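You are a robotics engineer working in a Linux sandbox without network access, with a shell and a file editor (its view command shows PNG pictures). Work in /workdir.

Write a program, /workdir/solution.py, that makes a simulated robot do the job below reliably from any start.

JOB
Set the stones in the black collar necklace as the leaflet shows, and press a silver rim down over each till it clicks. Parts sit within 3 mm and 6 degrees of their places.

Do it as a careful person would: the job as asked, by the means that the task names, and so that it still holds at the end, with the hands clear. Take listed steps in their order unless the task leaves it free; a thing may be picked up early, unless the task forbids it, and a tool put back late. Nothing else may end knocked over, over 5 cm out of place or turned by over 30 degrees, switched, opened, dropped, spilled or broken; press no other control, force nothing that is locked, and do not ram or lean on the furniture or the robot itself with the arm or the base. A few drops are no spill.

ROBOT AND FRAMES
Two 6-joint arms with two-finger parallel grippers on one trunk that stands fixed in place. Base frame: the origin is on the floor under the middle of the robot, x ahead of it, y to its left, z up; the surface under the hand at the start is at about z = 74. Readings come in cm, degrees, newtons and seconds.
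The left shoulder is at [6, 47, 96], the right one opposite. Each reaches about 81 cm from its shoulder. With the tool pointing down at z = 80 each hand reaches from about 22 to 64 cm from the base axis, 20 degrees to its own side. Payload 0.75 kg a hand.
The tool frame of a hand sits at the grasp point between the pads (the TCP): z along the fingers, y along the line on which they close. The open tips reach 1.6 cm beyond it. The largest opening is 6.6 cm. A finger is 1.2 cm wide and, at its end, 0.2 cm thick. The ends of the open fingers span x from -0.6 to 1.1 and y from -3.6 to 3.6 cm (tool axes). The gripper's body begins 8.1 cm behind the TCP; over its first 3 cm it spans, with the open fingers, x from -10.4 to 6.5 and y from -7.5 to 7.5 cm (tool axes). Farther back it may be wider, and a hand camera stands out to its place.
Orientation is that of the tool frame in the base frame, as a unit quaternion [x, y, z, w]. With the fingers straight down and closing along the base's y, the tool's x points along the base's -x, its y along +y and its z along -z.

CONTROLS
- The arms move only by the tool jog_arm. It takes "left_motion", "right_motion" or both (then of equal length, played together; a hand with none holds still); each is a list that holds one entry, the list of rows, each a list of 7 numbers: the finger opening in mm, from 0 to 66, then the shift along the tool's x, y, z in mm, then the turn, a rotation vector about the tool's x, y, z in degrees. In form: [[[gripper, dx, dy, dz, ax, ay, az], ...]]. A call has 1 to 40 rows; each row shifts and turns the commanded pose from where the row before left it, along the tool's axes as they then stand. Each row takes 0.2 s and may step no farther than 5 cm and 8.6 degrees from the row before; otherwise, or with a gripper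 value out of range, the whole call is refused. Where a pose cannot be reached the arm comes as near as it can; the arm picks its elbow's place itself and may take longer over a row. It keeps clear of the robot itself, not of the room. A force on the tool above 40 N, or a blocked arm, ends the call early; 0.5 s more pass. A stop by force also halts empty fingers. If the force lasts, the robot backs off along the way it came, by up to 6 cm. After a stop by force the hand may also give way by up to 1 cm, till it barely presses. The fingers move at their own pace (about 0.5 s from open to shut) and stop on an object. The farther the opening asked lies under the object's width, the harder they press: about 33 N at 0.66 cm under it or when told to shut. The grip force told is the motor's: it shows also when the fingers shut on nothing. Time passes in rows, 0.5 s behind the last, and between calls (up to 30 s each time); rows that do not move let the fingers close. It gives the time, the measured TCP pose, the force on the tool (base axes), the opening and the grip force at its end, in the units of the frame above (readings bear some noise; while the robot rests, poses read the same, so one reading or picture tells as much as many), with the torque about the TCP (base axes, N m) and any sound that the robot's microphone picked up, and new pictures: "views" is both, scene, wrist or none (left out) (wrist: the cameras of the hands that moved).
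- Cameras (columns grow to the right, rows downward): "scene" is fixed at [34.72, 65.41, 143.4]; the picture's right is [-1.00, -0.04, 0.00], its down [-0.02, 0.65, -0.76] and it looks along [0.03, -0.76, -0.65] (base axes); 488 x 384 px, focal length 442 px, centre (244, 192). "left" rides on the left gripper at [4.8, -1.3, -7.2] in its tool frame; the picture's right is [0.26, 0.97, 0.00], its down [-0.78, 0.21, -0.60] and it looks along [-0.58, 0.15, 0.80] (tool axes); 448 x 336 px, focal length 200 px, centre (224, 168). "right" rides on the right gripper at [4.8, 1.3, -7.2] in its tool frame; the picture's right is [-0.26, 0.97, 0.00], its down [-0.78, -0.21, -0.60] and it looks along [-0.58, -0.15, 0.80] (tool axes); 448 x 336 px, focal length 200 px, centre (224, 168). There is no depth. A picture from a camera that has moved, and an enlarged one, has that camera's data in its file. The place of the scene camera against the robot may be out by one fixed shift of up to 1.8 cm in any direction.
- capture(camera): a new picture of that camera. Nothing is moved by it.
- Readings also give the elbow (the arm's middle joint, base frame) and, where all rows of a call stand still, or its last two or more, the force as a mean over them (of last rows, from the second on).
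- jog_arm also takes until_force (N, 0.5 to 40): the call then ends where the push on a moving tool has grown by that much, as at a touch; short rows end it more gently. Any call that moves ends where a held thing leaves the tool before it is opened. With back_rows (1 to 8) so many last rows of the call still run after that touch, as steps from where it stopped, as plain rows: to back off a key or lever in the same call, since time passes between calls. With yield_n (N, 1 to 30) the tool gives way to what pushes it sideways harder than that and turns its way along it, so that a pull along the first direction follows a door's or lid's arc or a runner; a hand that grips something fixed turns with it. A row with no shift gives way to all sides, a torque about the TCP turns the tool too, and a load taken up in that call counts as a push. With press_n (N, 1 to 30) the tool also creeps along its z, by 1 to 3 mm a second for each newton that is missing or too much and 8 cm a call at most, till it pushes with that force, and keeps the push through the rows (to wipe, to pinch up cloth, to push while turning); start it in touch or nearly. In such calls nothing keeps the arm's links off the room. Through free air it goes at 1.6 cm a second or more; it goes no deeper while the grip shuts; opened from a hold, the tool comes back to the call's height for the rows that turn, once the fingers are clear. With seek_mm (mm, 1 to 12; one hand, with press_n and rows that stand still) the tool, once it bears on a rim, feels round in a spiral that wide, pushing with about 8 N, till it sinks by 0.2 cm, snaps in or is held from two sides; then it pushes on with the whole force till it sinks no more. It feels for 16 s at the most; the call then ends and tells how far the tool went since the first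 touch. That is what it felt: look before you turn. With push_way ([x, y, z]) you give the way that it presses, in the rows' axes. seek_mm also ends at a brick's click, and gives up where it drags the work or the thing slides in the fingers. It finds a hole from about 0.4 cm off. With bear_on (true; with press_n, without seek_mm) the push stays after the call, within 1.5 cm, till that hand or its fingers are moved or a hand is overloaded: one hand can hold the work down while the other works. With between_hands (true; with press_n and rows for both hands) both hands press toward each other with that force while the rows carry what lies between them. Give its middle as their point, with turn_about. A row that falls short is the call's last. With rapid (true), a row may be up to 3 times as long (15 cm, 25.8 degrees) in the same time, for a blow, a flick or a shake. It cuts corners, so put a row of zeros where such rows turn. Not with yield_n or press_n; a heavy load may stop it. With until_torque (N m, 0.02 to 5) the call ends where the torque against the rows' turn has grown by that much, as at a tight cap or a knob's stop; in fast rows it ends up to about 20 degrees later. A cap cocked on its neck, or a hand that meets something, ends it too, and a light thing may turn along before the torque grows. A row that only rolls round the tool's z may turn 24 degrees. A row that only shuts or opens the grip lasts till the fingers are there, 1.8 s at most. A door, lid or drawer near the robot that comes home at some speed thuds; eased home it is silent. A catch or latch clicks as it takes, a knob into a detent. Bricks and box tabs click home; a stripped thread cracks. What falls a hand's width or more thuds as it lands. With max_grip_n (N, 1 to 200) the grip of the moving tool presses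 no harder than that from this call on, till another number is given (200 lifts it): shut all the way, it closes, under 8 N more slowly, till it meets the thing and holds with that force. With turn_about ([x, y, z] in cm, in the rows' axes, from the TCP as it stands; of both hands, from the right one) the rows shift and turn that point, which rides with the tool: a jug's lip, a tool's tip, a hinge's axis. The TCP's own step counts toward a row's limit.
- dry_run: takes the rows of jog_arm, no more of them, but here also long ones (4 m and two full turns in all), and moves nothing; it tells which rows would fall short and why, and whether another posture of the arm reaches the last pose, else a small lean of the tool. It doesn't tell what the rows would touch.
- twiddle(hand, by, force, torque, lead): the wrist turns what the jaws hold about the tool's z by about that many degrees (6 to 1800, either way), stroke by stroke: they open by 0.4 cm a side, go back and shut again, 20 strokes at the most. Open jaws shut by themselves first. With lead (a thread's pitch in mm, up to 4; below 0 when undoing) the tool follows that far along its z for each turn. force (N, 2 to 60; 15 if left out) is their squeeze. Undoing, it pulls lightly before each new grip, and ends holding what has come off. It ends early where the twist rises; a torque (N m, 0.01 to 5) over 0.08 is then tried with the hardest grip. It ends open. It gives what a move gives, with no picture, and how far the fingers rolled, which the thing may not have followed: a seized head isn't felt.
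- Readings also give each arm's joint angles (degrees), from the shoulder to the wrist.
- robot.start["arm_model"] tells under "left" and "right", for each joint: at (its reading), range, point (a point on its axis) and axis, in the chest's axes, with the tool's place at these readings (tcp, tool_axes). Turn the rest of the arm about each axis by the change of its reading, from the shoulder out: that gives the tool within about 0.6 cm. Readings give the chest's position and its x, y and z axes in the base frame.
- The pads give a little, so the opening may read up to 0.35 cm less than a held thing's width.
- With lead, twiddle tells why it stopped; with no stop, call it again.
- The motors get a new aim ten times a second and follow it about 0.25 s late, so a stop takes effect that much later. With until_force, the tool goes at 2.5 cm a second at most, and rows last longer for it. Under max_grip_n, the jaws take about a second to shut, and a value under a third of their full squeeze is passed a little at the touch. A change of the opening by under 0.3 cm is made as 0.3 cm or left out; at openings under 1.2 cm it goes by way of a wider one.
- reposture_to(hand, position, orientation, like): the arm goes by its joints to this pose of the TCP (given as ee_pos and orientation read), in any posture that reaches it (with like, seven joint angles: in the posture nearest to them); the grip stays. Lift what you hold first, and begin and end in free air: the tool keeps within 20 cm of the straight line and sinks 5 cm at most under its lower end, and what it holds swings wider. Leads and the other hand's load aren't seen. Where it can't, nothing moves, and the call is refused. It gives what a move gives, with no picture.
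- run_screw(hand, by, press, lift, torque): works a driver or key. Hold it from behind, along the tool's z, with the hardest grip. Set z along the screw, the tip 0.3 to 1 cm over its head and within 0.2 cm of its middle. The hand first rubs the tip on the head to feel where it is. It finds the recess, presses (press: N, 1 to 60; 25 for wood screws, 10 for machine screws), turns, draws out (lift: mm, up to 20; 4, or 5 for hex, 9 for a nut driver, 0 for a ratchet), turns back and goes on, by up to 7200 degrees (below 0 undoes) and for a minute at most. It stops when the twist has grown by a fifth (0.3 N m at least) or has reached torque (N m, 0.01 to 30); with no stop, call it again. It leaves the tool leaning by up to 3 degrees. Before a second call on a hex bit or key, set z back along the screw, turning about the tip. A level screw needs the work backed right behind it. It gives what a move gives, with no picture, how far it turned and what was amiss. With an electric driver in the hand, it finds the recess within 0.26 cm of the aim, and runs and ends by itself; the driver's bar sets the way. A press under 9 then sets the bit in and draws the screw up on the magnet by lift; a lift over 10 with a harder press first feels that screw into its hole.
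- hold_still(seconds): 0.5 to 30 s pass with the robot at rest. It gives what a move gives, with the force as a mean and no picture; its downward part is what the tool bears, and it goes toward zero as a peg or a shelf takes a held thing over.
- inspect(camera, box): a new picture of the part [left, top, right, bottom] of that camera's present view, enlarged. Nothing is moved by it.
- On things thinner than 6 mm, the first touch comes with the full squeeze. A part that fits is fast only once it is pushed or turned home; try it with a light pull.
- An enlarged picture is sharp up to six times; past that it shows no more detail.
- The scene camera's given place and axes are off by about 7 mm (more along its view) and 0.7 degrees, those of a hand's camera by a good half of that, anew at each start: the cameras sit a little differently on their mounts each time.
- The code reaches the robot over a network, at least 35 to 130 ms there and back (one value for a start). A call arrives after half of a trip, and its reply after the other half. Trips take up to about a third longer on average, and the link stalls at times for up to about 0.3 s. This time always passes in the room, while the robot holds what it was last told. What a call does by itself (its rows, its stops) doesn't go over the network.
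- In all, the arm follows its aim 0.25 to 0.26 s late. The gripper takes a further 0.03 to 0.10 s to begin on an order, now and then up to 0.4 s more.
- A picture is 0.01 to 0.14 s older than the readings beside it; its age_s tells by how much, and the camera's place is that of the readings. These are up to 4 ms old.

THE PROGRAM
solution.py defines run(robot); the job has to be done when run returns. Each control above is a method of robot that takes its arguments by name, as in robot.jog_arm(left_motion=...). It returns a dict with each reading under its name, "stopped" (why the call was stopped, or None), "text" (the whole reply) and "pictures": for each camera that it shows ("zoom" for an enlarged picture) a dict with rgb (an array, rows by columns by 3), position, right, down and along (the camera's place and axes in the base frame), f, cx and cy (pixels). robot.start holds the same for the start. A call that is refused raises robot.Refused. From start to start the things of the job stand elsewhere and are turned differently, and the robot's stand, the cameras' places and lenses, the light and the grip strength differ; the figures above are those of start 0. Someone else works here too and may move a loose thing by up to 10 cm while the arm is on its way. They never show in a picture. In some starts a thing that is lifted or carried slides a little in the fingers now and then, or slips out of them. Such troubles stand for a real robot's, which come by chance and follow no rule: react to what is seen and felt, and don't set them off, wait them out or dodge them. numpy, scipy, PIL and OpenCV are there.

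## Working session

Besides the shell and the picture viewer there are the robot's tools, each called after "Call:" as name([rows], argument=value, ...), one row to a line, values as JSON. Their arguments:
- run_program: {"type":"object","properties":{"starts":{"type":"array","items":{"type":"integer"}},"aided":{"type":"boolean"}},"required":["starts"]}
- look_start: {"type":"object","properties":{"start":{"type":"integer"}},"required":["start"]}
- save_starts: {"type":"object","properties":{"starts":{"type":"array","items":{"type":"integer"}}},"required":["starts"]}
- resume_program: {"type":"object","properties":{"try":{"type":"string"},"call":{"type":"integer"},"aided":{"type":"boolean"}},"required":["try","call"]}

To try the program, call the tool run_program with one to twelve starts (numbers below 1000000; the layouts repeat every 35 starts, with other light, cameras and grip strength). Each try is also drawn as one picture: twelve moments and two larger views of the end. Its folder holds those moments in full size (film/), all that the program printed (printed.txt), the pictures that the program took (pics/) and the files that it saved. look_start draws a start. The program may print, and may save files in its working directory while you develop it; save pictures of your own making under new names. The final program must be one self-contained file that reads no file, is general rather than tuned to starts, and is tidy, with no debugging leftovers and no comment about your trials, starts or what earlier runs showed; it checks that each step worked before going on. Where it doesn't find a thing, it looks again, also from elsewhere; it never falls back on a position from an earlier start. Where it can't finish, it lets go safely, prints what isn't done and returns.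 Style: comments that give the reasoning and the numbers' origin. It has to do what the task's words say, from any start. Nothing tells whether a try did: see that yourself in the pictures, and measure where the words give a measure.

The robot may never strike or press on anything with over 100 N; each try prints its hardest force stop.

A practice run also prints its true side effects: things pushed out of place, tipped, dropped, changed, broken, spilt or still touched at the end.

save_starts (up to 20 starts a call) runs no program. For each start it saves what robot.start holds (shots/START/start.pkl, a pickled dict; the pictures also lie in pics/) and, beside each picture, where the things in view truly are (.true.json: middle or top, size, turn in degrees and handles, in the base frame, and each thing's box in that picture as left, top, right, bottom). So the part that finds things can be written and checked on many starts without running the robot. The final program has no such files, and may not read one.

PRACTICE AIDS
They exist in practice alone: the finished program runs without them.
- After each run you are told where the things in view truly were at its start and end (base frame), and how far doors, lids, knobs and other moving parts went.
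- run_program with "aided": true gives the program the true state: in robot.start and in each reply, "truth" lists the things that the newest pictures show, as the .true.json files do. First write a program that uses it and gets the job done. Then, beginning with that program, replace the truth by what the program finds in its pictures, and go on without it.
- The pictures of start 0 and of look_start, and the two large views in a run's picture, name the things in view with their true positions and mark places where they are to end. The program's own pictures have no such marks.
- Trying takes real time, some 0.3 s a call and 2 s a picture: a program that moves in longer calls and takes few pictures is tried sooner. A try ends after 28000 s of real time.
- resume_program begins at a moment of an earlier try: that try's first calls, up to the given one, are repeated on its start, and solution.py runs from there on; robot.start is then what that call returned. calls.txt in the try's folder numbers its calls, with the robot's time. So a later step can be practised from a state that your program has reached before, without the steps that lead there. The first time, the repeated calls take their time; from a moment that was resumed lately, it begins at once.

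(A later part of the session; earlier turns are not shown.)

```bash
cd /workdir/dev; cat src/00_head.py src/10_kin.py src/15_shapes_hand.py src/20_vision.py
```

```text
import copy
from contextlib import suppress
from dataclasses import dataclass, field

import cv2
import numpy as np
from scipy.optimize import least_squares
from scipy.spatial.transform import Rotation
# ---------------------------------------------------------------- kinematics
# Link lengths, the bend of the upper arm and the ranges follow from robot.start["arm_model"].
# The arm has six joints; the third of the seven readings is always zero.
UPPER_ARM, UPPER_BEND, FOREARM, HAND = 30.585, 11.227, 30.0, 19.974
Q_MIN = np.array([-175., -104, 2, -175, -105, -175])
Q_MAX = np.array([175., 70, 178, 175, 126, 175])
REAL_JOINTS = [0, 1, 3, 4, 5, 6]
MIRROR = {"left": -1, "right": 1}
SHOULDER = {"left": np.array([6., 47, 96]), "right": np.array([6., -47, 96])}
UP = np.array([0., 0, 1])


def turn(axis, degrees):
    """Rotation matrices about base axis 0, 1 or 2; takes arrays of angles too."""
    a = np.radians(degrees)
    i, j = (axis + 1) % 3, (axis + 2) % 3
    m = np.zeros(np.shape(a) + (3, 3))
    m[..., axis, axis] = 1
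    m[..., i, i] = m[..., j, j] = np.cos(a)
    m[..., j, i] = np.sin(a)
    m[..., i, j] = -np.sin(a)
    return m


def rotation(vector):
    """Rotation matrix of a rotation vector in degrees."""
    return cv2.Rodrigues(np.radians(np.asarray(vector, float)))[0]


def rotation_vector(matrix):
    return Rotation.from_matrix(matrix).as_rotvec(degrees=True)


def unit(v):
    v = np.asarray(v, float)
    return v / (np.linalg.norm(v, axis=-1, keepdims=True) + 1e-12)


def angle_between(a, b):
    return np.degrees(np.arccos(np.clip(np.sum(unit(a) * unit(b), -1), -1, 1)))


def links(side, q):
    """Elbow, wrist centre, TCP and tool axes for joint angles q (one set or many)."""
    q, m = np.asarray(q, float), MIRROR[side]
    waist = turn(2, m * q[..., 0])
    forearm = waist @ turn(1, q[..., 1] + q[..., 2])
    axes = forearm @ turn(2, m * q[..., 3]) @ turn(1, q[..., 4]) @ turn(2, m * q[..., 5])
    elbow = SHOULDER[side] + UPPER_ARM * (waist @ turn(1, q[..., 1] + UPPER_BEND))[..., 2]
    wrist = elbow + FOREARM * forearm[..., 2]
    return elbow, wrist, wrist + HAND * axes[..., 2], axes


def forward(side, q):
    return links(side, q)[2:]


def inverse(side, position, axes):
    """Joint angles with the elbow up and the wrist bent down; NaN where out of reach."""
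    m = MIRROR[side]
    w = position - HAND * axes[..., 2] - SHOULDER[side]
    cosine = (np.sum(w * w, -1) - UPPER_ARM ** 2 - FOREARM ** 2) / (2 * UPPER_ARM * FOREARM)
    bend = np.arccos(np.where(abs(cosine) <= 1, cosine, np.nan))
    heading = np.degrees(np.arctan2(w[..., 1], w[..., 0]))
    shoulder = np.degrees(np.arctan2(np.hypot(w[..., 0], w[..., 1]), w[..., 2])
                          - np.arctan2(FOREARM * np.sin(bend), UPPER_ARM + FOREARM * cosine)) - UPPER_BEND
    elbow = np.degrees(bend) + UPPER_BEND
    r = np.swapaxes(turn(2, heading) @ turn(1, shoulder + elbow), -1, -2) @ axes
    wrist = np.degrees([m * np.arctan2(r[..., 1, 2], r[..., 0, 2]), np.arccos(np.clip(r[..., 2, 2], -1, 1)),
                        m * np.arctan2(r[..., 2, 1], -r[..., 2, 0])])
    return np.stack([m * heading, shoulder, elbow, *wrist], -1)


def jacobian(side, q):
    """Shift (cm) and turn (degrees) of the tool per degree of each joint."""
    position, axes = forward(side, q + np.vstack([np.zeros(6), 1e-3 * np.eye(6)]))
    return np.vstack([(position[1:] - position[0]).T, rotation_vector(axes[1:] @ axes[0].T).T]) / 1e-3


def tool_axes(heading, lean):
    """Fingers down, closing level and leaning toward the heading; a positive lean raises the camera."""
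    return turn(2, heading) @ turn(1, 180 - np.asarray(lean, float)) @ turn(2, 180)

# ---------------------------------------------------------------- the hand's shape
# Measured in enlarged wrist pictures at several openings: the finger ends in an edge from x = -0.145 to
# 0.845 that is 0.164 thick; the slopes say how its four sides run back from there, per cm along -z.
TIP_Z, TIP_BACK, TIP_FRONT, TIP_THICK = 1.6, -.145, .845, .164
SLOPE_FRONT, SLOPE_BACK, SLOPE_OUTER, SLOPE_INNER = .19, .334, .46, .092


def finger_section(side, opening, back, margin=0.):
    """The four corners of one finger (side is 1 or -1), that far behind its end, in the tool frame."""
    inner = opening / 2 - .01
    return np.array([[x, side * y, TIP_Z - back + (margin if back == 0 else 0)]
                     for x in (TIP_BACK - SLOPE_BACK * back - margin, TIP_FRONT + SLOPE_FRONT * back + margin)
                     for y in (inner + SLOPE_INNER * back - margin, inner + TIP_THICK + SLOPE_OUTER * back + margin)])

# ---------------------------------------------------------------- pictures and outline fitting
# Everything is found by laying the outline of a known shape over a picture. An outline is a tuple of
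# points, their tangents and the length that each point stands for. A pose is (position, axes).
ORIGIN = np.zeros(3), np.eye(3)


def shifted(pose, twist):
    """The pose shifted (cm) and turned about its own origin (degrees), both in base axes."""
    return pose[0] + twist[:3], rotation(twist[3:]) @ pose[1]


def twist_between(pose, other):
    return np.r_[other[0] - pose[0], rotation_vector(other[1] @ pose[1].T)]


def compose(outer, inner):
    return outer[0] + outer[1] @ inner[0], outer[1] @ inner[1]


def relative(outer, pose):
    return outer[1].T @ (pose[0] - outer[0]), outer[1].T @ pose[1]


def polyline(points, spacing):
    """Outline along the straight pieces between the points."""
    pieces = []
    for a, b in zip(points[:-1], points[1:]):
        a, b = np.asarray(a, float), np.asarray(b, float)
        n = int(np.ceil(np.linalg.norm(b - a) / spacing))
        pieces.append((a + np.outer((np.arange(n) + .5) / n, b - a), np.tile(unit(b - a), (n, 1)),
                       np.full(n, np.linalg.norm(b - a) / n)))
    return joined(pieces)


def circle(centre, radius, spacing, weight=1.):
    n = int(np.ceil(2 * np.pi * radius / spacing))
    a = (np.arange(n) + .5) * 2 * np.pi / n
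    return (centre + radius * np.c_[np.cos(a), np.sin(a), 0 * a], np.c_[-np.sin(a), np.cos(a), 0 * a],
            np.full(n, weight * 2 * np.pi * radius / n))


def joined(outlines):
    return tuple(np.concatenate(column) for column in zip(*outlines))


def only(outline, keep):
    return tuple(column[keep] for column in outline)


def placed(outline, pose):
    return outline[0] @ pose[1].T + pose[0], outline[1] @ pose[1].T, outline[2]


def lookup(image, pixels):
    """Values of an image between its pixels; pixels has the shape (rows, columns, 2)."""
    return cv2.remap(image, pixels.astype(np.float32), None, cv2.INTER_LINEAR, borderMode=cv2.BORDER_REPLICATE)


class Picture:
    """A picture with its camera's pose and a mask of what the fingers leave free."""

    def __init__(self, shot, pose):
        self.rgb = np.ascontiguousarray(shot["rgb"])
        self.focal = shot["f"]
        self.centre = np.array([shot["cx"], shot["cy"]]) - .5
        self.pose = pose
        self.smooth = cv2.GaussianBlur(self.rgb.astype(np.float32), (0, 0), .8)
        self.free = np.zeros(self.rgb.shape[:2], np.uint8)
        self.free[3:-3, 3:-3] = 1
        self.heeded = np.ones_like(self.free)
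        self.fields = {}

    def heeding(self, mask):
        """A copy in which edges count only on this mask."""
        other = copy.copy(self)
        other.heeded, other.fields = mask, {}
        return other

    def block(self, corners):
        """Mask out the convex hull of these points."""
        pixels = np.clip(self.project(corners), -2e4, 2e4).astype(np.int32)
        cv2.fillConvexPoly(self.free, cv2.convexHull(pixels), 0)

    def project(self, points):
        v = (points - self.pose[0]) @ self.pose[1]
        return v[..., :2] / np.maximum(v[..., 2:], .3) * self.focal + self.centre

    def ray(self, pixel):
        v = (np.asarray(pixel, float) - self.centre) / self.focal
        return unit(np.concatenate([v, np.ones(v.shape[:-1] + (1,))], -1) @ self.pose[1].T)

    def at_height(self, pixel, z):
        ray = self.ray(pixel)
        return self.pose[0] + ray * (z - self.pose[0][2]) / np.minimum(ray[..., 2:], -1e-3)

    def scale(self, point):
        """Pixels per cm at that point."""
        return self.focal / max((point - self.pose[0]) @ self.pose[1][:, 2], .3)

    def shows(self, points):
        u, v = np.clip(self.project(points), 0, np.array(self.free.shape[::-1]) - 1).round().astype(int).T
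        return self.free[v, u] > 0

    def trace(self, outline):
        """Pixels, unit normals and lengths (pixels) of an outline."""
        pixels = self.project(outline[0])
        along = (self.project(outline[0] + .01 * outline[1]) - pixels) * 100
        return pixels, unit(along)[:, ::-1] * [1, -1], np.linalg.norm(along, axis=1) * outline[2]

    def edges(self, pixels, normals, reach):
        """The best edge within reach along each normal: its offset and its contrast (0 for none)."""
        steps = np.arange(-np.ceil(reach) - 1, np.ceil(reach) + 1.1, .5)
        line = pixels[:, None] + steps[:, None] * normals[:, None]
        along = normals[:, None, ::-1] * [1, -1]
        profile = sum(lookup(self.smooth, line + k * along) for k in (-1.5, 0, 1.5)) / 3
        slope = np.linalg.norm(profile[:, 2:] - profile[:, :-2], axis=2) / (profile.mean((1, 2))[:, None] + 20)
        before, middle, after = slope[:, :-2], slope[:, 1:-1], slope[:, 2:]
        steps = steps[2:-2]
        merit = np.sqrt(np.minimum(middle, .3)) * np.exp(-(steps / reach) ** 2) * (middle >= before) * (middle > after)
        merit *= lookup(self.heeded, line[:, 2:-2])
        best = np.arange(len(pixels)), merit.argmax(1)
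        a, b, c = before[best], middle[best], after[best]
        offsets = steps[best[1]] + .25 * np.clip((a - c) / (a - 2 * b + c - 1e-9), -1, 1)
        return offsets, np.where(merit[best] > 0, b, 0)

    def field(self, cell):
        """Edge directions as doubled angles on a grid of so many pixels: near 1 in size on a clear edge."""
        if cell not in self.fields:
            tone = cv2.GaussianBlur(np.log(self.smooth + 20), (0, 0), .6 * cell)
            dx, dy = (cv2.Sobel(tone, cv2.CV_32F, *d, scale=cell / 8)[::cell, ::cell] for d in ((1, 0), (0, 1)))
            doubled = np.dstack([(dx * dx - dy * dy).sum(2), 2 * (dx * dy).sum(2)])
            size = np.linalg.norm(doubled, axis=2)
            # Only what stands out against its surroundings counts, so soft shadows drop out.
            self.fields[cell] = doubled / (size + .025 ** 2 + .6 * cv2.GaussianBlur(size, (0, 0), 2))[..., None]
        return self.fields[cell] * (self.free * self.heeded)[::cell, ::cell, None]

    def scores(self, outlines, reach, cell):
        """For each outline a map of the edge length that it covers when shifted by up to reach pixels."""
        n, field = int(np.ceil(reach / cell)), self.field(cell)
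        limit = np.array(field.shape[1::-1]) + n
        field = np.pad(field, ((2 * n, 2 * n), (2 * n, 2 * n), (0, 0)))
        for outline in outlines:
            pixels, normals, lengths = self.trace(outline)
            cells = np.round(pixels / cell).astype(int)
            near = ((cells >= -n) & (cells < limit)).all(1)
            if not near.any():
                yield np.zeros((2 * n + 1, 2 * n + 1))
                continue
            cells, (x, y) = cells[near], normals[near].T
            low, high = cells.min(0), cells.max(0) + 1
            template = np.zeros((*(high - low)[::-1], 2), np.float32)
            np.add.at(template, tuple((cells - low).T[::-1]), np.c_[x * x - y * y, 2 * x * y] * lengths[near, None])
            yield cv2.matchTemplate(field[low[1] + n:high[1] + 3 * n, low[0] + n:high[0] + 3 * n], template, cv2.TM_CCORR)

    def slide(self, outline_at, poses, reach, cell):
        """Shift each pose across the view, by up to reach cm, to where it fits best; gives the scores and the poses."""
        merits, found = [], []
        maps = self.scores([outline_at(pose) for pose in poses], reach * self.scale(poses[0][0]), cell)
        for (position, axes), scores in zip(poses, maps):
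            shift = (np.array(cv2.minMaxLoc(scores)[3]) - len(scores) // 2) * cell
            merits.append(scores.max() / self.scale(poses[0][0]))
            found.append((position + self.pose[1][:, :2] @ shift / self.scale(position), axes))
        return np.array(merits), found

    def best_slide(self, outline_at, poses, reach, cell):
        merits, found = self.slide(outline_at, poses, reach, cell)
        return found[merits.argmax()]

    def levelled(self, middle, half_width, scale):
        """The view round a point as if the camera looked straight down, with so many pixels to the cm there."""
        size, height = int(2 * half_width * scale), self.pose[0][2] - middle[2]
        axes = turn(0, 180)
        centre = size / 2 - (middle - self.pose[0]) @ axes[:, :2] * scale
        grid = np.stack(np.meshgrid(*[np.arange(size) + .5] * 2), -1)
        pixels = self.project(self.pose[0] + np.dstack([(grid - centre) / scale, np.full((size, size), height)]) @ axes.T)
        rgb = cv2.GaussianBlur(self.rgb, (0, 0), max(.4 * self.scale(middle) / scale, .1))
        level = Picture(dict(rgb=lookup(rgb, pixels), f=scale * height, cx=centre[0], cy=centre[1]), (self.pose[0], axes))
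        level.free = cv2.erode(lookup(self.free, pixels), np.ones((3, 3)))
        return level


@dataclass
class Fit:
    pose: tuple
    information: np.ndarray  # of the twist, from the edges alone
    length: float            # cm of outline in view
    matched: float           # cm of it that lie on an edge

    @property
    def share(self):
        return self.matched / max(self.length, 1)


def align(picture, outline_at, pose, spread, reaches, expected=None):
    """Pull a rigid outline onto the picture's edges; spread is how far (cm, degrees) it may lie from expected."""
    expected = expected or pose
    prior = np.diag(1 / np.square(spread)) if np.ndim(spread) == 1 else np.linalg.inv(spread)
    for reach in reaches:
        outline = outline_at(pose)
        outline = only(outline, picture.shows(outline[0]))
        if len(outline[0]) < 8:
            return Fit(pose, np.zeros((6, 6)), 0, 0)
        pixels, normals, lengths = picture.trace(outline)
        offsets, contrast = picture.edges(pixels, normals, reach)
        local = (outline[0] - picture.pose[0]) @ picture.pose[1]
        pull = np.c_[normals, -(normals * local[:, :2]).sum(1) / local[:, 2]] * picture.focal / local[:, 2:]
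        pull = pull @ picture.pose[1].T
        slopes = np.c_[pull, np.radians(np.cross(outline[0] - pose[0], pull))]
        # Edge errors hang together over some 20 pixels, so that length counts as one sample of 0.5 pixels.
        clear = contrast ** 2 / (contrast ** 2 + .03 ** 2)
        trust = clear * lengths / 20 / .5 ** 2
        off, twist = twist_between(expected, pose), np.zeros(6)
        for _ in range(4):
            miss = offsets - slopes @ twist
            weights = trust / (1 + (miss / max(.6, reach / 3)) ** 2) ** 2
            information = slopes.T @ (slopes * weights[:, None])
            twist = np.linalg.solve(information + prior, slopes.T @ (weights * offsets) - prior @ off)
        pose = shifted(pose, twist)
    near = np.exp(-((offsets - slopes @ twist) / max(1.2, reach / 2)) ** 2)
    scale = picture.scale(pose[0])
    return Fit(pose, information, lengths.sum() / scale, (clear * near * lengths).sum() / scale)
```

```bash
cd /workdir/dev; cat src/25_shapes.py src/30_arm.py
```

```text
# ---------------------------------------------------------------- the work's shapes
# All measured in enlarged pictures. The collar's frame lies on the board's top under the middle of the wooden
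# disc that the collar is laid round; its x points to the disc's key, away from the cups.
BOARD_THICK, BOARD_MIDDLE, BOARD_HALF = 1.1, np.array([-3.5, 0]), np.array([12., 28])
PLATE_TOP, CUP_FLOOR, DISC_TOP, CUP_TOP = .32, .4, .45, .8
DISC_RADIUS, CUP_CIRCLE, CUP_WALL = 6., 8., .19
CUP_ANGLES = (0, 27, 51.45, 73.95)
STONE_RADII = (1.3, 1.1, .95, .8)


def on_collar(angle, radius, z):
    a = np.radians(angle)
    return np.stack([-radius * np.cos(a), radius * np.sin(a), z + 0 * a], -1)


def collar_outline():
    key = [[6.1, 1.43, DISC_TOP], [7, 1.43, DISC_TOP], [7, -1.43, DISC_TOP], [6.1, -1.43, DISC_TOP]]
    angles = np.linspace(-75, 75, 61)
    edge = on_collar(angles, np.interp(abs(angles), range(0, 76, 15), (9.96, 9.92, 9.8, 9.7, 9.58, 9.41)), PLATE_TOP)
    end = np.array([[-.79, 8.62, PLATE_TOP], [.6, 6.87, PLATE_TOP]])
    pieces = [polyline(points, .3) for points in (key, np.vstack([end[::-1] * [1, -1, 1], edge, end]))]
    disc = circle([0, 0, DISC_TOP], DISC_RADIUS, .3)
    pieces.append(only(disc, disc[0][:, 0] < 0))
    for angle, radius in zip(CUP_ANGLES, STONE_RADII):
        pieces += [circle(on_collar(a, CUP_CIRCLE, CUP_TOP), radius + CUP_WALL, .25) for a in {angle, -angle}]
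    return joined(pieces)


COLLAR = collar_outline()


class Kind:
    """A turned part, given by its profile as (radius, height) corners and the weight of those that show as creases.
    Its frame lies in the middle of its base."""

    def __init__(self, name, size, profile, creases, hue=None):
        self.name, self.size, self.hue = name, size, hue
        self.profile, self.creases = np.array(profile), creases
        self.radius, self.height = self.profile.max(0)
        self.solid = np.zeros((150, 200), np.uint8)  # the section, in tenths of a mm
        cv2.fillPoly(self.solid, [np.round(np.vstack([self.profile * [-1, 1], self.profile[::-1]]) * 100).astype(int)
                                  if hue else np.round(self.profile * 100).astype(int)], 1)
        self.solid = cv2.erode(self.solid, np.ones((3, 3)))
        self.solid[0] = 0
        self.views = {}

    def view(self, angle, distance):
        """The outline for an eye in the x-z plane, that many degrees off the axis and that far away."""
        if (angle, distance) not in self.views:
            way = turn(1, angle)[:, 2]
            pieces = [circle([0, 0, self.profile[i, 1]], self.profile[i, 0], .12, weight) for i, weight in self.creases.items()]
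            # A smooth face draws a line where it turns away from the eye.
            for a, b in zip(self.profile[:-1], self.profile[1:]):
                if b[1] - a[1] > .3 and abs(b[0] - a[0]) < .01 and way[0] * distance > 1.05 * a[0]:
                    x = a[0] ** 2 / (way[0] * distance)
                    pieces += [polyline([[x, y, a[1]], [x, y, b[1]]], .12) for y in np.sqrt(a[0] ** 2 - x * x) * np.array([1, -1])]
            if self.hue:
                stretch = np.array([self.radius - LEDGE] * 2 + [self.height - SHOULDER_HEIGHT])
                points, tangents, lengths = placed(circle(0, 1, .12), (0, turn(1, np.degrees(np.arctan2(*(way / stretch)[::2])))))
                dome = (points * stretch + [0, 0, SHOULDER_HEIGHT], unit(tangents * stretch),
                        lengths * np.linalg.norm(tangents * stretch, axis=1))
                pieces.append(only(dome, points[:, 2] > .15))
            outline = joined(pieces)
            toward_eye = unit(self.height / 2 * UP + distance * way - outline[0])
            sight = outline[0][:, None] + np.arange(.04, 3.5, .03)[:, None] * toward_eye[:, None]
            radius, height = np.hypot(sight[..., 0], sight[..., 1]), sight[..., 2]
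            hidden = self.solid[np.clip(height * 100, 0, 149).astype(int), np.clip(radius * 100, 0, 199).astype(int)]
            self.views[angle, distance] = only(outline, ~hidden.any(1))
        return self.views[angle, distance]

    def outline(self, pose, eye):
        sight = eye - pose[0] - pose[1][:, 2] * self.height / 2
        angle = 3 * int(round(angle_between(sight, pose[1][:, 2]) / 3))
        distance = 1.4 ** round(np.log(np.linalg.norm(sight)) / np.log(1.4))
        return placed(self.view(angle, distance), (pose[0], axes_along(pose[1][:, 2], sight)))

    def rest_height(self, tilt):
        """Height of the grip point over level ground that the part touches with this tilt."""
        radius, height = self.profile.T
        return (radius * abs(np.sin(np.radians(tilt))) + (GRIP_HEIGHT - height) * np.cos(np.radians(tilt))).max()

    def hull(self, pose, margin=0.):
        """Points whose convex hull holds the part."""
        rings = [circle([0, 0, z], self.radius + margin, .5)[0] for z in (-margin, self.height + margin)]
        return np.vstack(rings) @ pose[1].T + pose[0]


def axes_along(z, toward=(1., .01, .02)):
    """Axes with this z, and with x as near to the other direction as can be."""
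    y = unit(np.cross(z, toward))
    return np.stack([np.cross(y, z), y, z], -1)


SHOULDER_HEIGHT, LEDGE, RIM_HEIGHT = .72, .2, .9
RESTING = .15       # of a rim's base over the seat, before it has clicked
GRIP_HEIGHT = .5    # the grip point, on a part's axis: within its straight wall and about at its centre of mass


def grip_point(pose):
    return pose[0] + GRIP_HEIGHT * pose[1][:, 2]


def stone(name, size, hue):
    r, height = STONE_RADII[size], (1.3, 1.2, 1.2, 1.1)[size]
    a = np.radians(np.arange(0, 91, 10))
    dome = np.c_[(r - LEDGE) * np.cos(a), SHOULDER_HEIGHT + (height - SHOULDER_HEIGHT) * np.sin(a)]
    return Kind(name + " stone", size, [(r - .12, 0), (r, .11), (r, SHOULDER_HEIGHT), *dome], dict.fromkeys(range(4), 1), hue)


def rim(name, size):
    r = STONE_RADII[size]
    profile = [(r + .275, 0), (r + .4, 0), (r + .4, .85), (r + .35, RIM_HEIGHT), (r - .15, RIM_HEIGHT), (r - .15, .7),
               (r + .2, .6)]
    # Of the chamfer's two edges, often only one shows.
    return Kind(name + " rim", size, profile, {0: 1, 1: 1, 2: .5, 3: .6, 4: 1, 5: 1})


# The leaflet's colours from the middle cup outward, with their hue on OpenCV's scale of 180.
STONES = [stone("large purple", 0, 149), stone("medium teal", 1, 86), stone("small red", 2, 3), stone("tiny blue", 3, 115)]
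SPARES = [stone("medium yellow", 1, 20), stone("small green", 2, 58)]
RIMS = [rim(name, size) for size, name in enumerate(("large", "medium", "small", "tiny"))]
# ---------------------------------------------------------------- one arm
# A joint stands still while its aim lies within this many degrees of it (friction over stiffness, measured
# as half the lost motion when the joint is reversed).
FRICTION = np.array([.15, 1.13, .46, .13, .24, .23])
# What the joints may lie off their corrected readings (degrees): the wrist has play that no reading shows.
PLAY = np.array([.1, .1, .1, .4, .4, .4])
STIFFNESS = np.array([43, 265, 227, 10.4, 37, 10.4])  # N m per radian, from the force told against the lag
# Of the pull that a push calls for at each joint. The wrist's friction bears half of the load; given all of it, the
# wrist would drive the fingertips sideways by 0.15 cm as a rim gives way.
PULL_SHARES = np.array([1, 1.3, 1, .4, .5, 1])
WIDE = 6.6


class Failed(Exception):
    """A step didn't work."""


class Halted(Failed):
    """A move ended early, so the arm's aim isn't known any more."""


def camera_pose(shot):
    axes = np.array([shot["right"], shot["down"], shot["along"]]).T
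    return np.array(shot["position"], float), Rotation.from_matrix(axes).as_matrix()


def sag(side, q):
    """How far (degrees) the weight of the links pulls each joint past its aim; fitted to the readings at rest."""
    reach = np.stack(links(side, q)[:3], -2)[..., :2] - SHOULDER[side][:2]
    shoulder = np.linalg.norm(reach, axis=-1) @ [.0178, .015, .007]
    return shoulder[..., None] * np.eye(6)[1] + .35 * np.eye(6)[2]


class Arm:
    """Poses are true ones as far as they are known: the joints' readings are corrected by self.offsets."""

    def __init__(self, robot, side):
        self.robot, self.side = robot, side
        self.offsets, self.bias = np.zeros(6), np.zeros(6)
        self.opening, self.clicked = WIDE, False
        self.read(robot.start)
        self.full_view = robot.start["pictures"][side]
        self.mount = relative(forward(side, self.q), camera_pose(self.full_view))
        self.aim = self.q - sag(side, self.q)

    def listen(self, reply):
        """A rim snaps as it goes home, and pops if it comes off again. Any reply may tell of it, a picture's too."""
        heard = str(reply.get("heard"))
        self.clicked = (self.clicked or "snap" in heard) and "pop" not in heard
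        return reply

    def read(self, reply):
        self.reply, self.width = self.listen(reply), reply[self.side + "_width"]
        self.force = np.array(reply[self.side + "_wrist_force"])
        q = np.array(reply[self.side + "_joint angles"])[REAL_JOINTS]
        pose = np.array(reply[self.side + "_ee_pos"]), Rotation.from_quat(reply[self.side + "_orientation"]).as_matrix()
        # Joints and pose are both rounded; weighted by their rounding errors they give the joints more finely.
        weights = 1 / np.array([.004] * 3 + [.033] * 3)
        system = np.vstack([jacobian(self.side, q) * weights[:, None], np.eye(6) / .03])
        misses = np.r_[twist_between(forward(self.side, q), pose) * weights, np.zeros(6)]
        self.q = q + np.linalg.lstsq(system, misses, rcond=None)[0]

    @property
    def pose(self):
        return forward(self.side, self.q + self.offsets)

    @property
    def empty(self):
        """Whether the fingers have shut as far as they were told."""
        return self.width < self.opening + .25

    @property
    def lag(self):
        """How far each joint's aim pulls ahead of it."""
        return self.aim + sag(self.side, self.q) - self.bias - self.q

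    def joints_for(self, pose):
        return inverse(self.side, *pose) - self.offsets

    def restart(self, q):
        """Go by the joints; unlike rows, this tells the robot its aim outright."""
        position, axes = forward(self.side, q)
        self.read(self.robot.reposture_to(hand=self.side, position=position.tolist(), like=np.insert(q, 2, 0).tolist(),
                                          orientation=Rotation.from_matrix(axes).as_quat().tolist()))
        self.aim = q

    def send(self, aims, **options):
        """Take the aim through these joint angles, one row each unless a row would be too long."""
        rows, last = [], self.aim
        for aim in aims:
            for n in range(1, 99):
                position, axes = forward(self.side, np.linspace(last, aim, n + 1))
                shifts = np.einsum("nji,nj->ni", axes[:-1], np.diff(position, axis=0)) * 10
                turns = rotation_vector(np.swapaxes(axes[:-1], 1, 2) @ axes[1:])
                if np.linalg.norm(shifts, axis=1).max() < 49 and np.linalg.norm(turns, axis=1).max() < 8.5:
                    break
            rows += np.c_[np.full(n, self.opening * 10), shifts, turns].tolist()
            last = aim
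        for first in range(0, len(rows), 40):
            self.read(self.robot.jog_arm(**{self.side + "_motion": [rows[first:first + 40]]}, **options))
            why = self.reply["stopped"] or next((key for key in self.reply if "out of reach" in key), None)
            if why:
                self.aim = self.q.copy()
                raise Halted(why)
        self.aim = last

    def follow(self, path):
        """Run along these joint angles, each joint's aim leading by its friction. Ends within some mm."""
        steps = np.diff(np.vstack([self.q, path]), axis=0)
        lead = np.empty_like(path)
        last = np.clip(self.lag, -FRICTION, FRICTION)
        for i, step in enumerate(steps):
            lead[i] = last = np.where(abs(step) > .01, np.sign(step) * FRICTION, last)
        aims = path - sag(self.side, path) + lead + self.bias * [0, 1, 0, 0, 0, 0]
        # At rest no joint is left pulling, or it would creep on; only the shoulder stays ready to go down.
        rest = aims[-1] - lead[-1] + FRICTION * [0, .7, 0, 0, 0, 0]
        self.send([*aims, aims[-1], aims[-1], rest])
        self.bias = np.where(abs(steps[-1]) > .01, aims[-1] + sag(self.side, self.q) - self.q - lead[-1], self.bias)

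    def ease(self, goal, touching=False, pace=.25):
        """Bring the TCP straight to a near goal. The commanded orientation has coarse steps, so it is left as it is;
        the shift is chosen such that the joints which friction lets go of take the TCP there."""
        way = goal - self.pose[0]
        moves = jacobian(self.side, self.q + self.offsets)[:3]
        position, axes = forward(self.side, self.aim)
        per_shift = np.linalg.inv(jacobian(self.side, self.aim))[:, :3]
        lag, before = self.lag, self.q
        rows = int(np.linalg.norm(way) / pace) + 1
        moved, aims = np.zeros(6), []
        for row in range(1, rows + 1):
            shift = np.zeros(3)
            for _ in range(150):
                pull = lag + per_shift @ shift
                slide = pull - np.clip(pull, -FRICTION, FRICTION)
                miss = way * row / rows - moves @ (moved + slide)
                if miss @ miss < .01 ** 2:
                    break
                shift += .4 * miss
            lag, moved, position = pull - slide, moved + slide, position + shift
            aims.append(inverse(self.side, position, axes))
        self.send([*aims, aims[-1]])
        if touching:
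            return
        # A joint that moved is at the edge of its friction, and none can be past it.
        lag = np.where(abs(self.q - before) > .04 + .2 * FRICTION * [0, .2, 1, 0, 0, 0],
                       np.sign(self.q - before) * FRICTION, np.clip(self.lag, -FRICTION, FRICTION))
        self.bias += .6 * (self.lag - lag)

    def push(self, newtons, anchor):
        """Set each joint's pull such that the fingertips press straight down with about that force. The joints that
        could take them sideways are drawn back to the anchor's angles, or the loose board would creep along."""
        motion = jacobian(self.side, self.q + self.offsets)
        lever = motion[2] + np.cross(np.radians(motion[3:].T), self.pose[1][:, 2] * TIP_Z)[:, 2]
        pulls = np.degrees(-newtons * np.degrees(lever) / 100 / STIFFNESS) * PULL_SHARES
        # The shoulder has to slide for the force to rise, and its friction grows with the load.
        pulls[1] += FRICTION[1]
        self.send([*self.aim + np.outer([.35, .7, 1, 1, 1], pulls - self.lag + (anchor - self.q) * [1, 0, 0, 1, 1, 1])])

    def relax(self):
        """Take all pull off the joints, so that the hand doesn't spring when it lets go."""
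        for _ in range(2):
            self.send([*self.aim + np.outer([.5, 1, 1], FRICTION * [0, .3, 0, 0, 0, 0] - self.lag)])

    def grip(self, opening):
        self.opening = min(opening, WIDE)
        self.send([self.aim] * 3)

    def look(self, point, half_height, margin=.08):
        """An enlarged picture that shows at least so many cm round the point, the fingers masked with that margin."""
        full = self.full_view
        size = np.array(full["rgb"].shape[1::-1])
        local = relative(compose(self.pose, self.mount), (point, np.eye(3)))[0]
        # Past six times there is no more detail.
        half = size / 2 * np.clip(half_height * full["f"] / local[2] / (size[1] / 2), 1 / 6, 1)
        middle = np.clip(local[:2] / local[2] * full["f"] + [full["cx"], full["cy"]], half, size - half)
        box = np.round(np.r_[middle - half, middle + half]).astype(int).tolist()
        shot = self.listen(self.robot.inspect(camera=self.side, box=box))["pictures"]["zoom"]
        # The camera's told place is out by a shift that doesn't turn with the hand, so it is taken from the joints.
        tool = self.pose
        picture = Picture(shot, compose(tool, self.mount))
        picture.q, picture.tool = self.q, tool
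        if margin:
            for side in (1, -1):
                corners = np.vstack([finger_section(side, self.width, back, margin) for back in (0, 7)])
                picture.block(corners @ tool[1].T + tool[0])
        return picture

    def doubt(self, point):
        """Covariance of the pose in which a thing at that point is seen, from the play in the joints."""
        motion = jacobian(self.side, self.q)
        motion[:3] += np.cross(np.radians(motion[3:].T), point - self.pose[0]).T
        return motion @ np.diag(PLAY ** 2) @ motion.T + np.diag([.03 ** 2] * 3 + [.1 ** 2] * 3)
```

```bash
cd /workdir/dev; cat src/35_room.py src/40_calibrate.py
```

```text
# ---------------------------------------------------------------- what stands where, and room for the hand
TABLE_GUESS = 74.                   # the table's height as the task gives it
STAND_FRONT, STAND_TOP = 18., 83.3  # the robot's own stand
CLUTTER = 52.   # from this far beside the collar on, jars and the like stand on the table, up to 10 cm tall
TALLEST = 2.4   # cm over the board: a large rim on its edge beside it, or any part lying on it, is no higher
COLLAR_RADIUS, BOARD_BACK = 10., BOARD_MIDDLE[0] + BOARD_HALF[0]
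COLLAR_PLAY = 4  # degrees that the collar can turn either way round its disc before its ends meet the key


@dataclass(eq=False)
class Cup:
    size: int
    angle: float

    def pose(self, collar, z=CUP_FLOOR):
        return compose(collar, (on_collar(self.angle, CUP_CIRCLE, z), np.eye(3)))


@dataclass(eq=False)
class Part:
    kind: Kind
    pose: tuple
    merit: float = 0        # of its fit in the survey; infinite once it has been seen from near
    examined: bool = False  # whether its kind and pose come from a close look
    cup: Cup = None         # once it lies in its cup, or on it
    fast: bool = False      # whether a rim has clicked
    tries: int = 0          # how often it has been gone for since it was last lifted
    looks: int = 0          # close looks in a row that left doubt
    stances: list = field(default_factory=list)  # the tool axes that it has been taken or pressed with where it lies

    @property
    def axis(self):
        return self.pose[1][:, 2]

    @property
    def middle(self):
        return self.pose[0] + self.axis * self.kind.height / 2

    @property
    def tilt(self):
        return angle_between(self.axis, UP)


def hand_points(opening):
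    """Points on the fingers and on the low edges of the gripper's body, in the tool frame."""
    points = []
    for side in (1, -1):
        for back in (0, .3, .6, 1, 1.5, 2.2, 3.2, 4.5, 6):
            inner_back, outer_back, inner_front, outer_front = finger_section(side, opening, back)
            points += [inner_back, inner_front, *np.linspace(outer_back, outer_front, 4)]
    rails = (-10.4, -9.6), (-10.4, -8.1), (-8.9, -8.1), (5, -8.1), (6.5, -8.1), (6.5, -9.6)
    points += [[x, y, z] for x, z in rails for y in np.linspace(-7.5, 7.5, 11)]
    return np.array(points + [[x, y, -16] for x in (-10.4, 9) for y in (-7.5, 7.5)])


# The corners of the open fingers' ends, of the body's front and of the body with the camera farther back.
CORNERS = np.array([[x, y, z] for xs, width, z in (((-.2, .9), 3.6, TIP_Z), ((-10.4, 6.5), 7.5, -8.1), ((-10.4, 9), 7.5, -16))
                    for x in xs for y in (width, -width)])
NO_LOAD = np.zeros((0, 3))


def above(across, up):
    """Distance to a thing that reaches down to the table, from the distances to its side and to its top."""
    return np.where((across > 0) & (up > 0), np.hypot(across, up), np.maximum(across, up))


def off_stand(points):
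    return above(points[..., 0] - STAND_FRONT, points[..., 2] - STAND_TOP)


class Room:
    def __init__(self, collar):
        self.collar = self.board = collar  # the board's frame is that of the collar as it is laid out
        self.leaflet = BOARD_BACK + 1  # its foot, in the board's frame: 2 to 6 cm behind the board
        self.parts = []
        self.load = NO_LOAD  # points round the part that is carried, in the tool frame
        self.cups = [Cup(size, angle) for size, a in enumerate(CUP_ANGLES) for angle in sorted({a, -a})]

    @property
    def board_top(self):
        return self.collar[0][2]

    def local(self, points):
        return (points - self.board[0]) @ self.board[1]

    def beside_board(self, points):
        """Distance from the board's edge, below zero on the board."""
        return (abs(self.local(points)[..., :2] - BOARD_MIDDLE) - BOARD_HALF).max(-1)

    def off_board(self, point):
        """The way out over the board's nearest edge."""
        way = self.local(point)[:2] - BOARD_MIDDLE
        edge = np.argmax(abs(way) - BOARD_HALF)
        return np.sign(way[edge]) * self.board[1][:, edge]

    def beside_collar(self, points):
        return np.linalg.norm(self.local(points)[..., :2], axis=-1) - COLLAR_RADIUS

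    def ground(self, point):
        """The height of what a part lies on whose middle is there."""
        if self.beside_collar(point) < 0:
            return self.board_top + PLATE_TOP
        # Right at the board's edge, the middle's height helps to tell.
        return self.board_top - BOARD_THICK * (self.beside_board(point) + np.clip((self.board_top - point[2]) / 2, -.3, .3) > .4)

    def cup_near(self, point, reach):
        """The cup whose axis passes within reach of the point, or None."""
        return next((cup for cup in self.cups if np.linalg.norm((cup.pose(self.collar)[0] - point)[:2]) < reach), None)

    def rimmed(self, cup):
        return any(part.cup is cup and not part.kind.hue for part in self.parts)

    def on_table(self, points):
        """Whether points lie on the table's free part, between the robot's stand and the leaflet."""
        x, y, _ = np.moveaxis(self.local(points), -1, 0)
        return (points[..., 0] > STAND_FRONT + 1) & (abs(y) < CLUTTER) & (x < BOARD_BACK + np.where(abs(y) < 24, 5.5, 10))

    def move_collar(self, seen):
        """The board is loose and creeps under a push, and what lies on it goes along. A small turn is the collar's own."""
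        position, yaw = np.r_[seen[0][:2], self.board_top], rotation_vector(seen[1])[2]
        own = np.clip(rotation_vector(seen[1] @ self.board[1].T)[2], -COLLAR_PLAY, COLLAR_PLAY)
        collar, board = (position, turn(2, yaw)), (position, turn(2, yaw - own))
        for part in self.parts:
            if self.beside_collar(part.middle) < 0:
                part.pose = compose(collar, relative(self.collar, part.pose))
            elif self.beside_board(part.middle) < .4:
                part.pose = compose(board, relative(self.board, part.pose))
        self.collar, self.board = collar, board

    def furniture(self, points):
        """Distance from the stand, the clutter and the leaflet, which leans back by 28 degrees; a lamp hangs to its left."""
        x, y, z = np.moveaxis(self.local(points), -1, 0)
        leaflet = self.leaflet + np.where(y < 25, .46 * (z + BOARD_THICK), 4) - x
        return np.min([leaflet, above(CLUTTER - abs(y), z - 10), off_stand(points) - 1], 0)

    def posts(self, without=()):
        """Everything on the table and the board as upright cylinders: x, y, top and radius."""
        posts = [(*self.collar[0] + DISC_TOP * UP, COLLAR_RADIUS)]
        posts += [(*cup.pose(self.collar, CUP_TOP)[0], STONE_RADII[cup.size] + CUP_WALL)
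                  for cup in self.cups if cup not in without]
        for part in self.parts:
            if part in without or part.cup in without:
                continue
            kind = part.kind
            if part.cup and kind.hue:
                posts += [(*part.pose[0] + SHOULDER_HEIGHT * UP, kind.radius),
                          (*part.pose[0] + kind.height * UP, kind.radius - LEDGE - .1)]
            else:
                # Only a part that is home is known to the mm.
                hull = kind.hull(part.pose, 0 if part.cup else .25)
                posts.append((*part.middle[:2], hull[:, 2].max(), np.linalg.norm((hull - part.middle)[:, :2], axis=1).max()))
        return np.array(posts)

    def gaps(self, points, posts):
        """Distance of points from the nearest of the posts and the furniture."""
        gaps = self.furniture(points)
        low = points[..., 2] < self.board_top + 5
        near = points[low]
        gap = above(np.linalg.norm(near[:, None, :2] - posts[:, :2], axis=2) - posts[:, 3], near[:, 2:] - posts[:, 2])
        gaps[low] = np.minimum(gaps[low], gap.min(1))
        return gaps

    def headroom(self, poses):
        """How far the open hand and its load stay from the furniture and above all that lies about."""
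        points = poses[0][..., None, :] + np.vstack([CORNERS, self.load]) @ np.swapaxes(poses[1], -1, -2)
        return np.minimum(self.furniture(points), points[..., 2] - self.board_top - TALLEST).min(-1)


def strain(q):
    """How awkward a posture is; infinite where the arm can't take it or follows its aim badly."""
    _, shoulder, elbow, forearm, wrist, roll = np.moveaxis(q, -1, 0)
    with np.errstate(invalid="ignore"):
        # Nearly stretched, or with the wrist nearly straight, small steps of the hand need large ones of the joints.
        fine = (shoulder < 67) & (elbow > 34) & (elbow < 165) & (abs(forearm) < 100) & (wrist > 18) & (wrist < 120) \
            & (abs(roll) < 168)
    cost = (np.maximum(60 - elbow, 0) / 11) ** 2 + (np.maximum(35 - wrist, 0) / 12) ** 2 + (forearm / 70) ** 2 \
        + (np.maximum(abs(roll) - 150, 0) / 20) ** 2 + (np.maximum(elbow - 140, 0) / 15) ** 2
    return np.where(fine, cost, np.inf)


def effort(q, other):
    """About the seconds that the arm takes between two postures."""
    return (abs(q - other) * [1.5, 1.5, 1.5, 1, 1, 1]).max(-1) / 40


def route(arm, room, start, goal):
    """Joint angles along a free way on which the TCP goes straight if it can, or None."""
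    q = np.linspace(start, goal, 21)
    position, axes = forward(arm.side, q + arm.offsets)
    line = np.linspace(position[0], position[-1], 21)
    need = min(room.headroom((position[[0, -1]], axes[[0, -1]])).min() - .3, 1)
    # On the way the hand may be a cm lower than it is told, so a low way is arched.
    least = min(.25 * np.linalg.norm(line[-1, :2] - line[0, :2]), max(2.5 - need, 0))
    for share, arch in ((1, least), (1, 3), (.5, 3), (0, 3), (.5, 6), (0, 6), (0, 10), (1, 0), (0, 0)):
        way = position + share * (line - position) + arch * np.sin(np.linspace(0, np.pi, 21))[:, None] * UP
        path = arm.joints_for((way, axes)) if share or arch else q
        with np.errstate(invalid="ignore"):
            smooth = abs(np.diff(path, axis=0)).max() < 25 and path[:, 2].min() > min(start[2], goal[2], 32) - 1 \
                and (path > Q_MIN + 2).all() and (path < Q_MAX - 2).all() and path[:, 4].min() > min(start[4], goal[4], 12) - 1
        if smooth and room.headroom((way, axes)).min() > need:
            # Rows of at most 3.5 cm and 7.5 degrees.
            turns = np.linalg.norm(rotation_vector(np.swapaxes(axes[:-1], 1, 2) @ axes[1:]), axis=1)
            rows = np.r_[0, np.cumsum(np.maximum(np.linalg.norm(np.diff(way, axis=0), axis=1) / 3.5, turns / 7.5) + 1e-6)]
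            at = np.linspace(0, rows[-1], int(np.ceil(rows[-1])) + 1)[1:]
            return np.stack([np.interp(at, rows, column) for column in path.T], 1)
    return None


def drawn_in(q, share):
    """The posture on the way to one with the hand 20 cm up, well away from everything, and not swung round."""
    return q + share * (np.r_[q[0], 5, 105, q[3], 60, q[5]] - q)


def way_to(arm, room, goal):
    """A free way to these joint angles, or None; where there is no direct one, the arm swings round drawn in."""
    for share in (0, .3, .6, 1) if np.isfinite(goal).all() else ():
        stops = [arm.q, drawn_in(arm.q, share), drawn_in(goal, share), goal] if share else [arm.q, goal]
        legs = [route(arm, room, a, b) for a, b in zip(stops, stops[1:])]
        if all(leg is not None for leg in legs):
            return np.vstack(legs)
    return None


def travel(arm, room, pose):
    rise(arm, room, .3)
    path = way_to(arm, room, arm.joints_for(pose))
    if path is None:
        raise Failed("no free way")
    arm.follow(path)


def rise(arm, room, clearance=1.):
    """Straight up till the hand is over all that lies about; at full stretch also a little toward the shoulder."""
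    for _ in range(3):
        position, axes = arm.pose
        height = room.board_top + TALLEST + clearance - (position + np.vstack([CORNERS, room.load]) @ axes.T)[:, 2].min()
        if height < .4:
            return
        inward = unit((SHOULDER[arm.side] - position) * [1, 1, 0])
        for slant in (0, .2, .5, 1):
            path = arm.joints_for((position + np.outer([.3, .6, 1], (height + .3) * (UP + slant * inward)), axes))
            if np.isfinite(path).all() and (path[:, 2] > 25).all():
                arm.follow(path)
                break


# In the hand camera's picture, this ray (column 224, row 70) passes well over the fingertips.
CLEAR_RAY = unit([0, -.49, 1])


def views(arm, room, point, distance):
    """Postures from which the camera sees a point at that distance: joints, sight lines and strain."""
    heading, lean = (grid.ravel() for grid in np.meshgrid(np.arange(0, 360, 12), np.arange(-54, 43, 6)))
    axes = tool_axes(heading, lean)
    sight = axes @ arm.mount[1] @ CLEAR_RAY
    position = point - distance * sight - axes @ arm.mount[0]
    q = arm.joints_for((position, axes))
    # The stand mustn't hide the point, nor the 2 cm round it.
    in_view = off_stand(point - np.linspace(0, distance, 12)[:, None, None] * sight).min(0) > min(2, off_stand(point) - .1)
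    cost = np.where(in_view & (room.headroom((position, axes)) > 1 + distance / 12), strain(q), np.inf)
    good = np.isfinite(cost)
    return q[good], sight[good], cost[good]
# ---------------------------------------------------------------- calibration
def finger_outline(opening):
    """The edges that the camera sees against the table: the fingers' ends and the two edges that run back."""
    pieces = []
    for side in (1, -1):
        inner_back, _, inner_front, outer_front = finger_section(side, opening, 0)
        far = finger_section(side, opening, 2)
        pieces.append(polyline([far[0], inner_back, inner_front, outer_front, far[3]], .08))
    return joined(pieces)


def fit_mount(arm):
    """Correct the camera's place on the hand by where it sees the fingertips; says whether it found them."""
    tips = compose(arm.pose, (TIP_Z * UP, np.eye(3)))[0]
    picture = arm.look(tips, 3.6, margin=0)
    outline = finger_outline(arm.width)
    position, axes = picture.tool
    # The told place is out by about 0.4 cm across the view and by more along it; this covers five times that.
    guesses = [(position + depth * picture.pose[1][:, 2], axes) for depth in np.arange(-3, 3.1, .2)]
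    guess = picture.best_slide(lambda pose: placed(outline, pose), guesses, 2, 3)
    fit = align(picture, lambda pose: placed(outline, pose), guess, [1, 1, 1, .4, .4, .4], (8, 5, 3, 2, 2))
    if fit.matched < .75 * fit.length or fit.length < 6:
        return False
    arm.mount = relative(fit.pose, picture.pose)
    return True


def collar_at(pose):
    return placed(COLLAR, pose)


def search_collar(picture, middle, reach, turns):
    """The collar in a picture, within reach of a point and turned by one of these angles, or None."""
    level = picture.levelled(middle, reach + 11, 8)
    guesses = [(middle + height * UP, turn(2, angle)) for angle in turns for height in (-1, 0, 1)]
    scale = picture.scale(middle)
    merits, guesses = level.slide(collar_at, guesses, reach, 2)
    fits = [align(picture, collar_at, guesses[i], [1, 1, 1, 4, 4, 4], (.5 * scale, .4 * scale, .25 * scale, .15 * scale, 3, 2, 2))
            for i in np.argsort(-merits)[:3]]
    best = max(fits, key=lambda fit: fit.matched)
    return best if best.matched > max(.6 * best.length, 20) else None


def calibrate(arms, room, sightings):
    """Find the joints' offsets and the collar's pose that explain all sightings (arm, picture, fit) best."""
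    seen = []
    for arm, picture, fit, doubt in sightings:
        weights = np.linalg.cholesky(np.linalg.inv(np.linalg.inv(fit.information) + doubt)).T
        seen.append((arms.index(arm), picture.q, relative(picture.pose, fit.pose), weights))
    offsets = [arm.offsets for arm in arms]

    def misses(x):
        collar = x[:3], turn(2, x[3])
        # The task gives the table's height, and says that the wrist is out by degrees and the rest by less.
        out = [[(x[2] - TABLE_GUESS - BOARD_THICK) / .3], x[4:] / np.tile([1, 1, 1, 3, 3, 3], len(arms))]
        for i, q, in_camera, weights in seen:
            camera = compose(forward(arms[i].side, q + x[4 + 6 * i:10 + 6 * i]), arms[i].mount)
            out.append(weights @ twist_between(compose(camera, in_camera), collar))
        return np.concatenate(out)

    first = np.r_[room.collar[0], rotation_vector(room.collar[1])[2], *offsets]
    x = least_squares(misses, first, loss="soft_l1", f_scale=2, max_nfev=12).x
    room.collar = room.board = x[:3], turn(2, x[3])
    for i, arm in enumerate(arms):
        arm.offsets = x[4 + 6 * i:10 + 6 * i]
```

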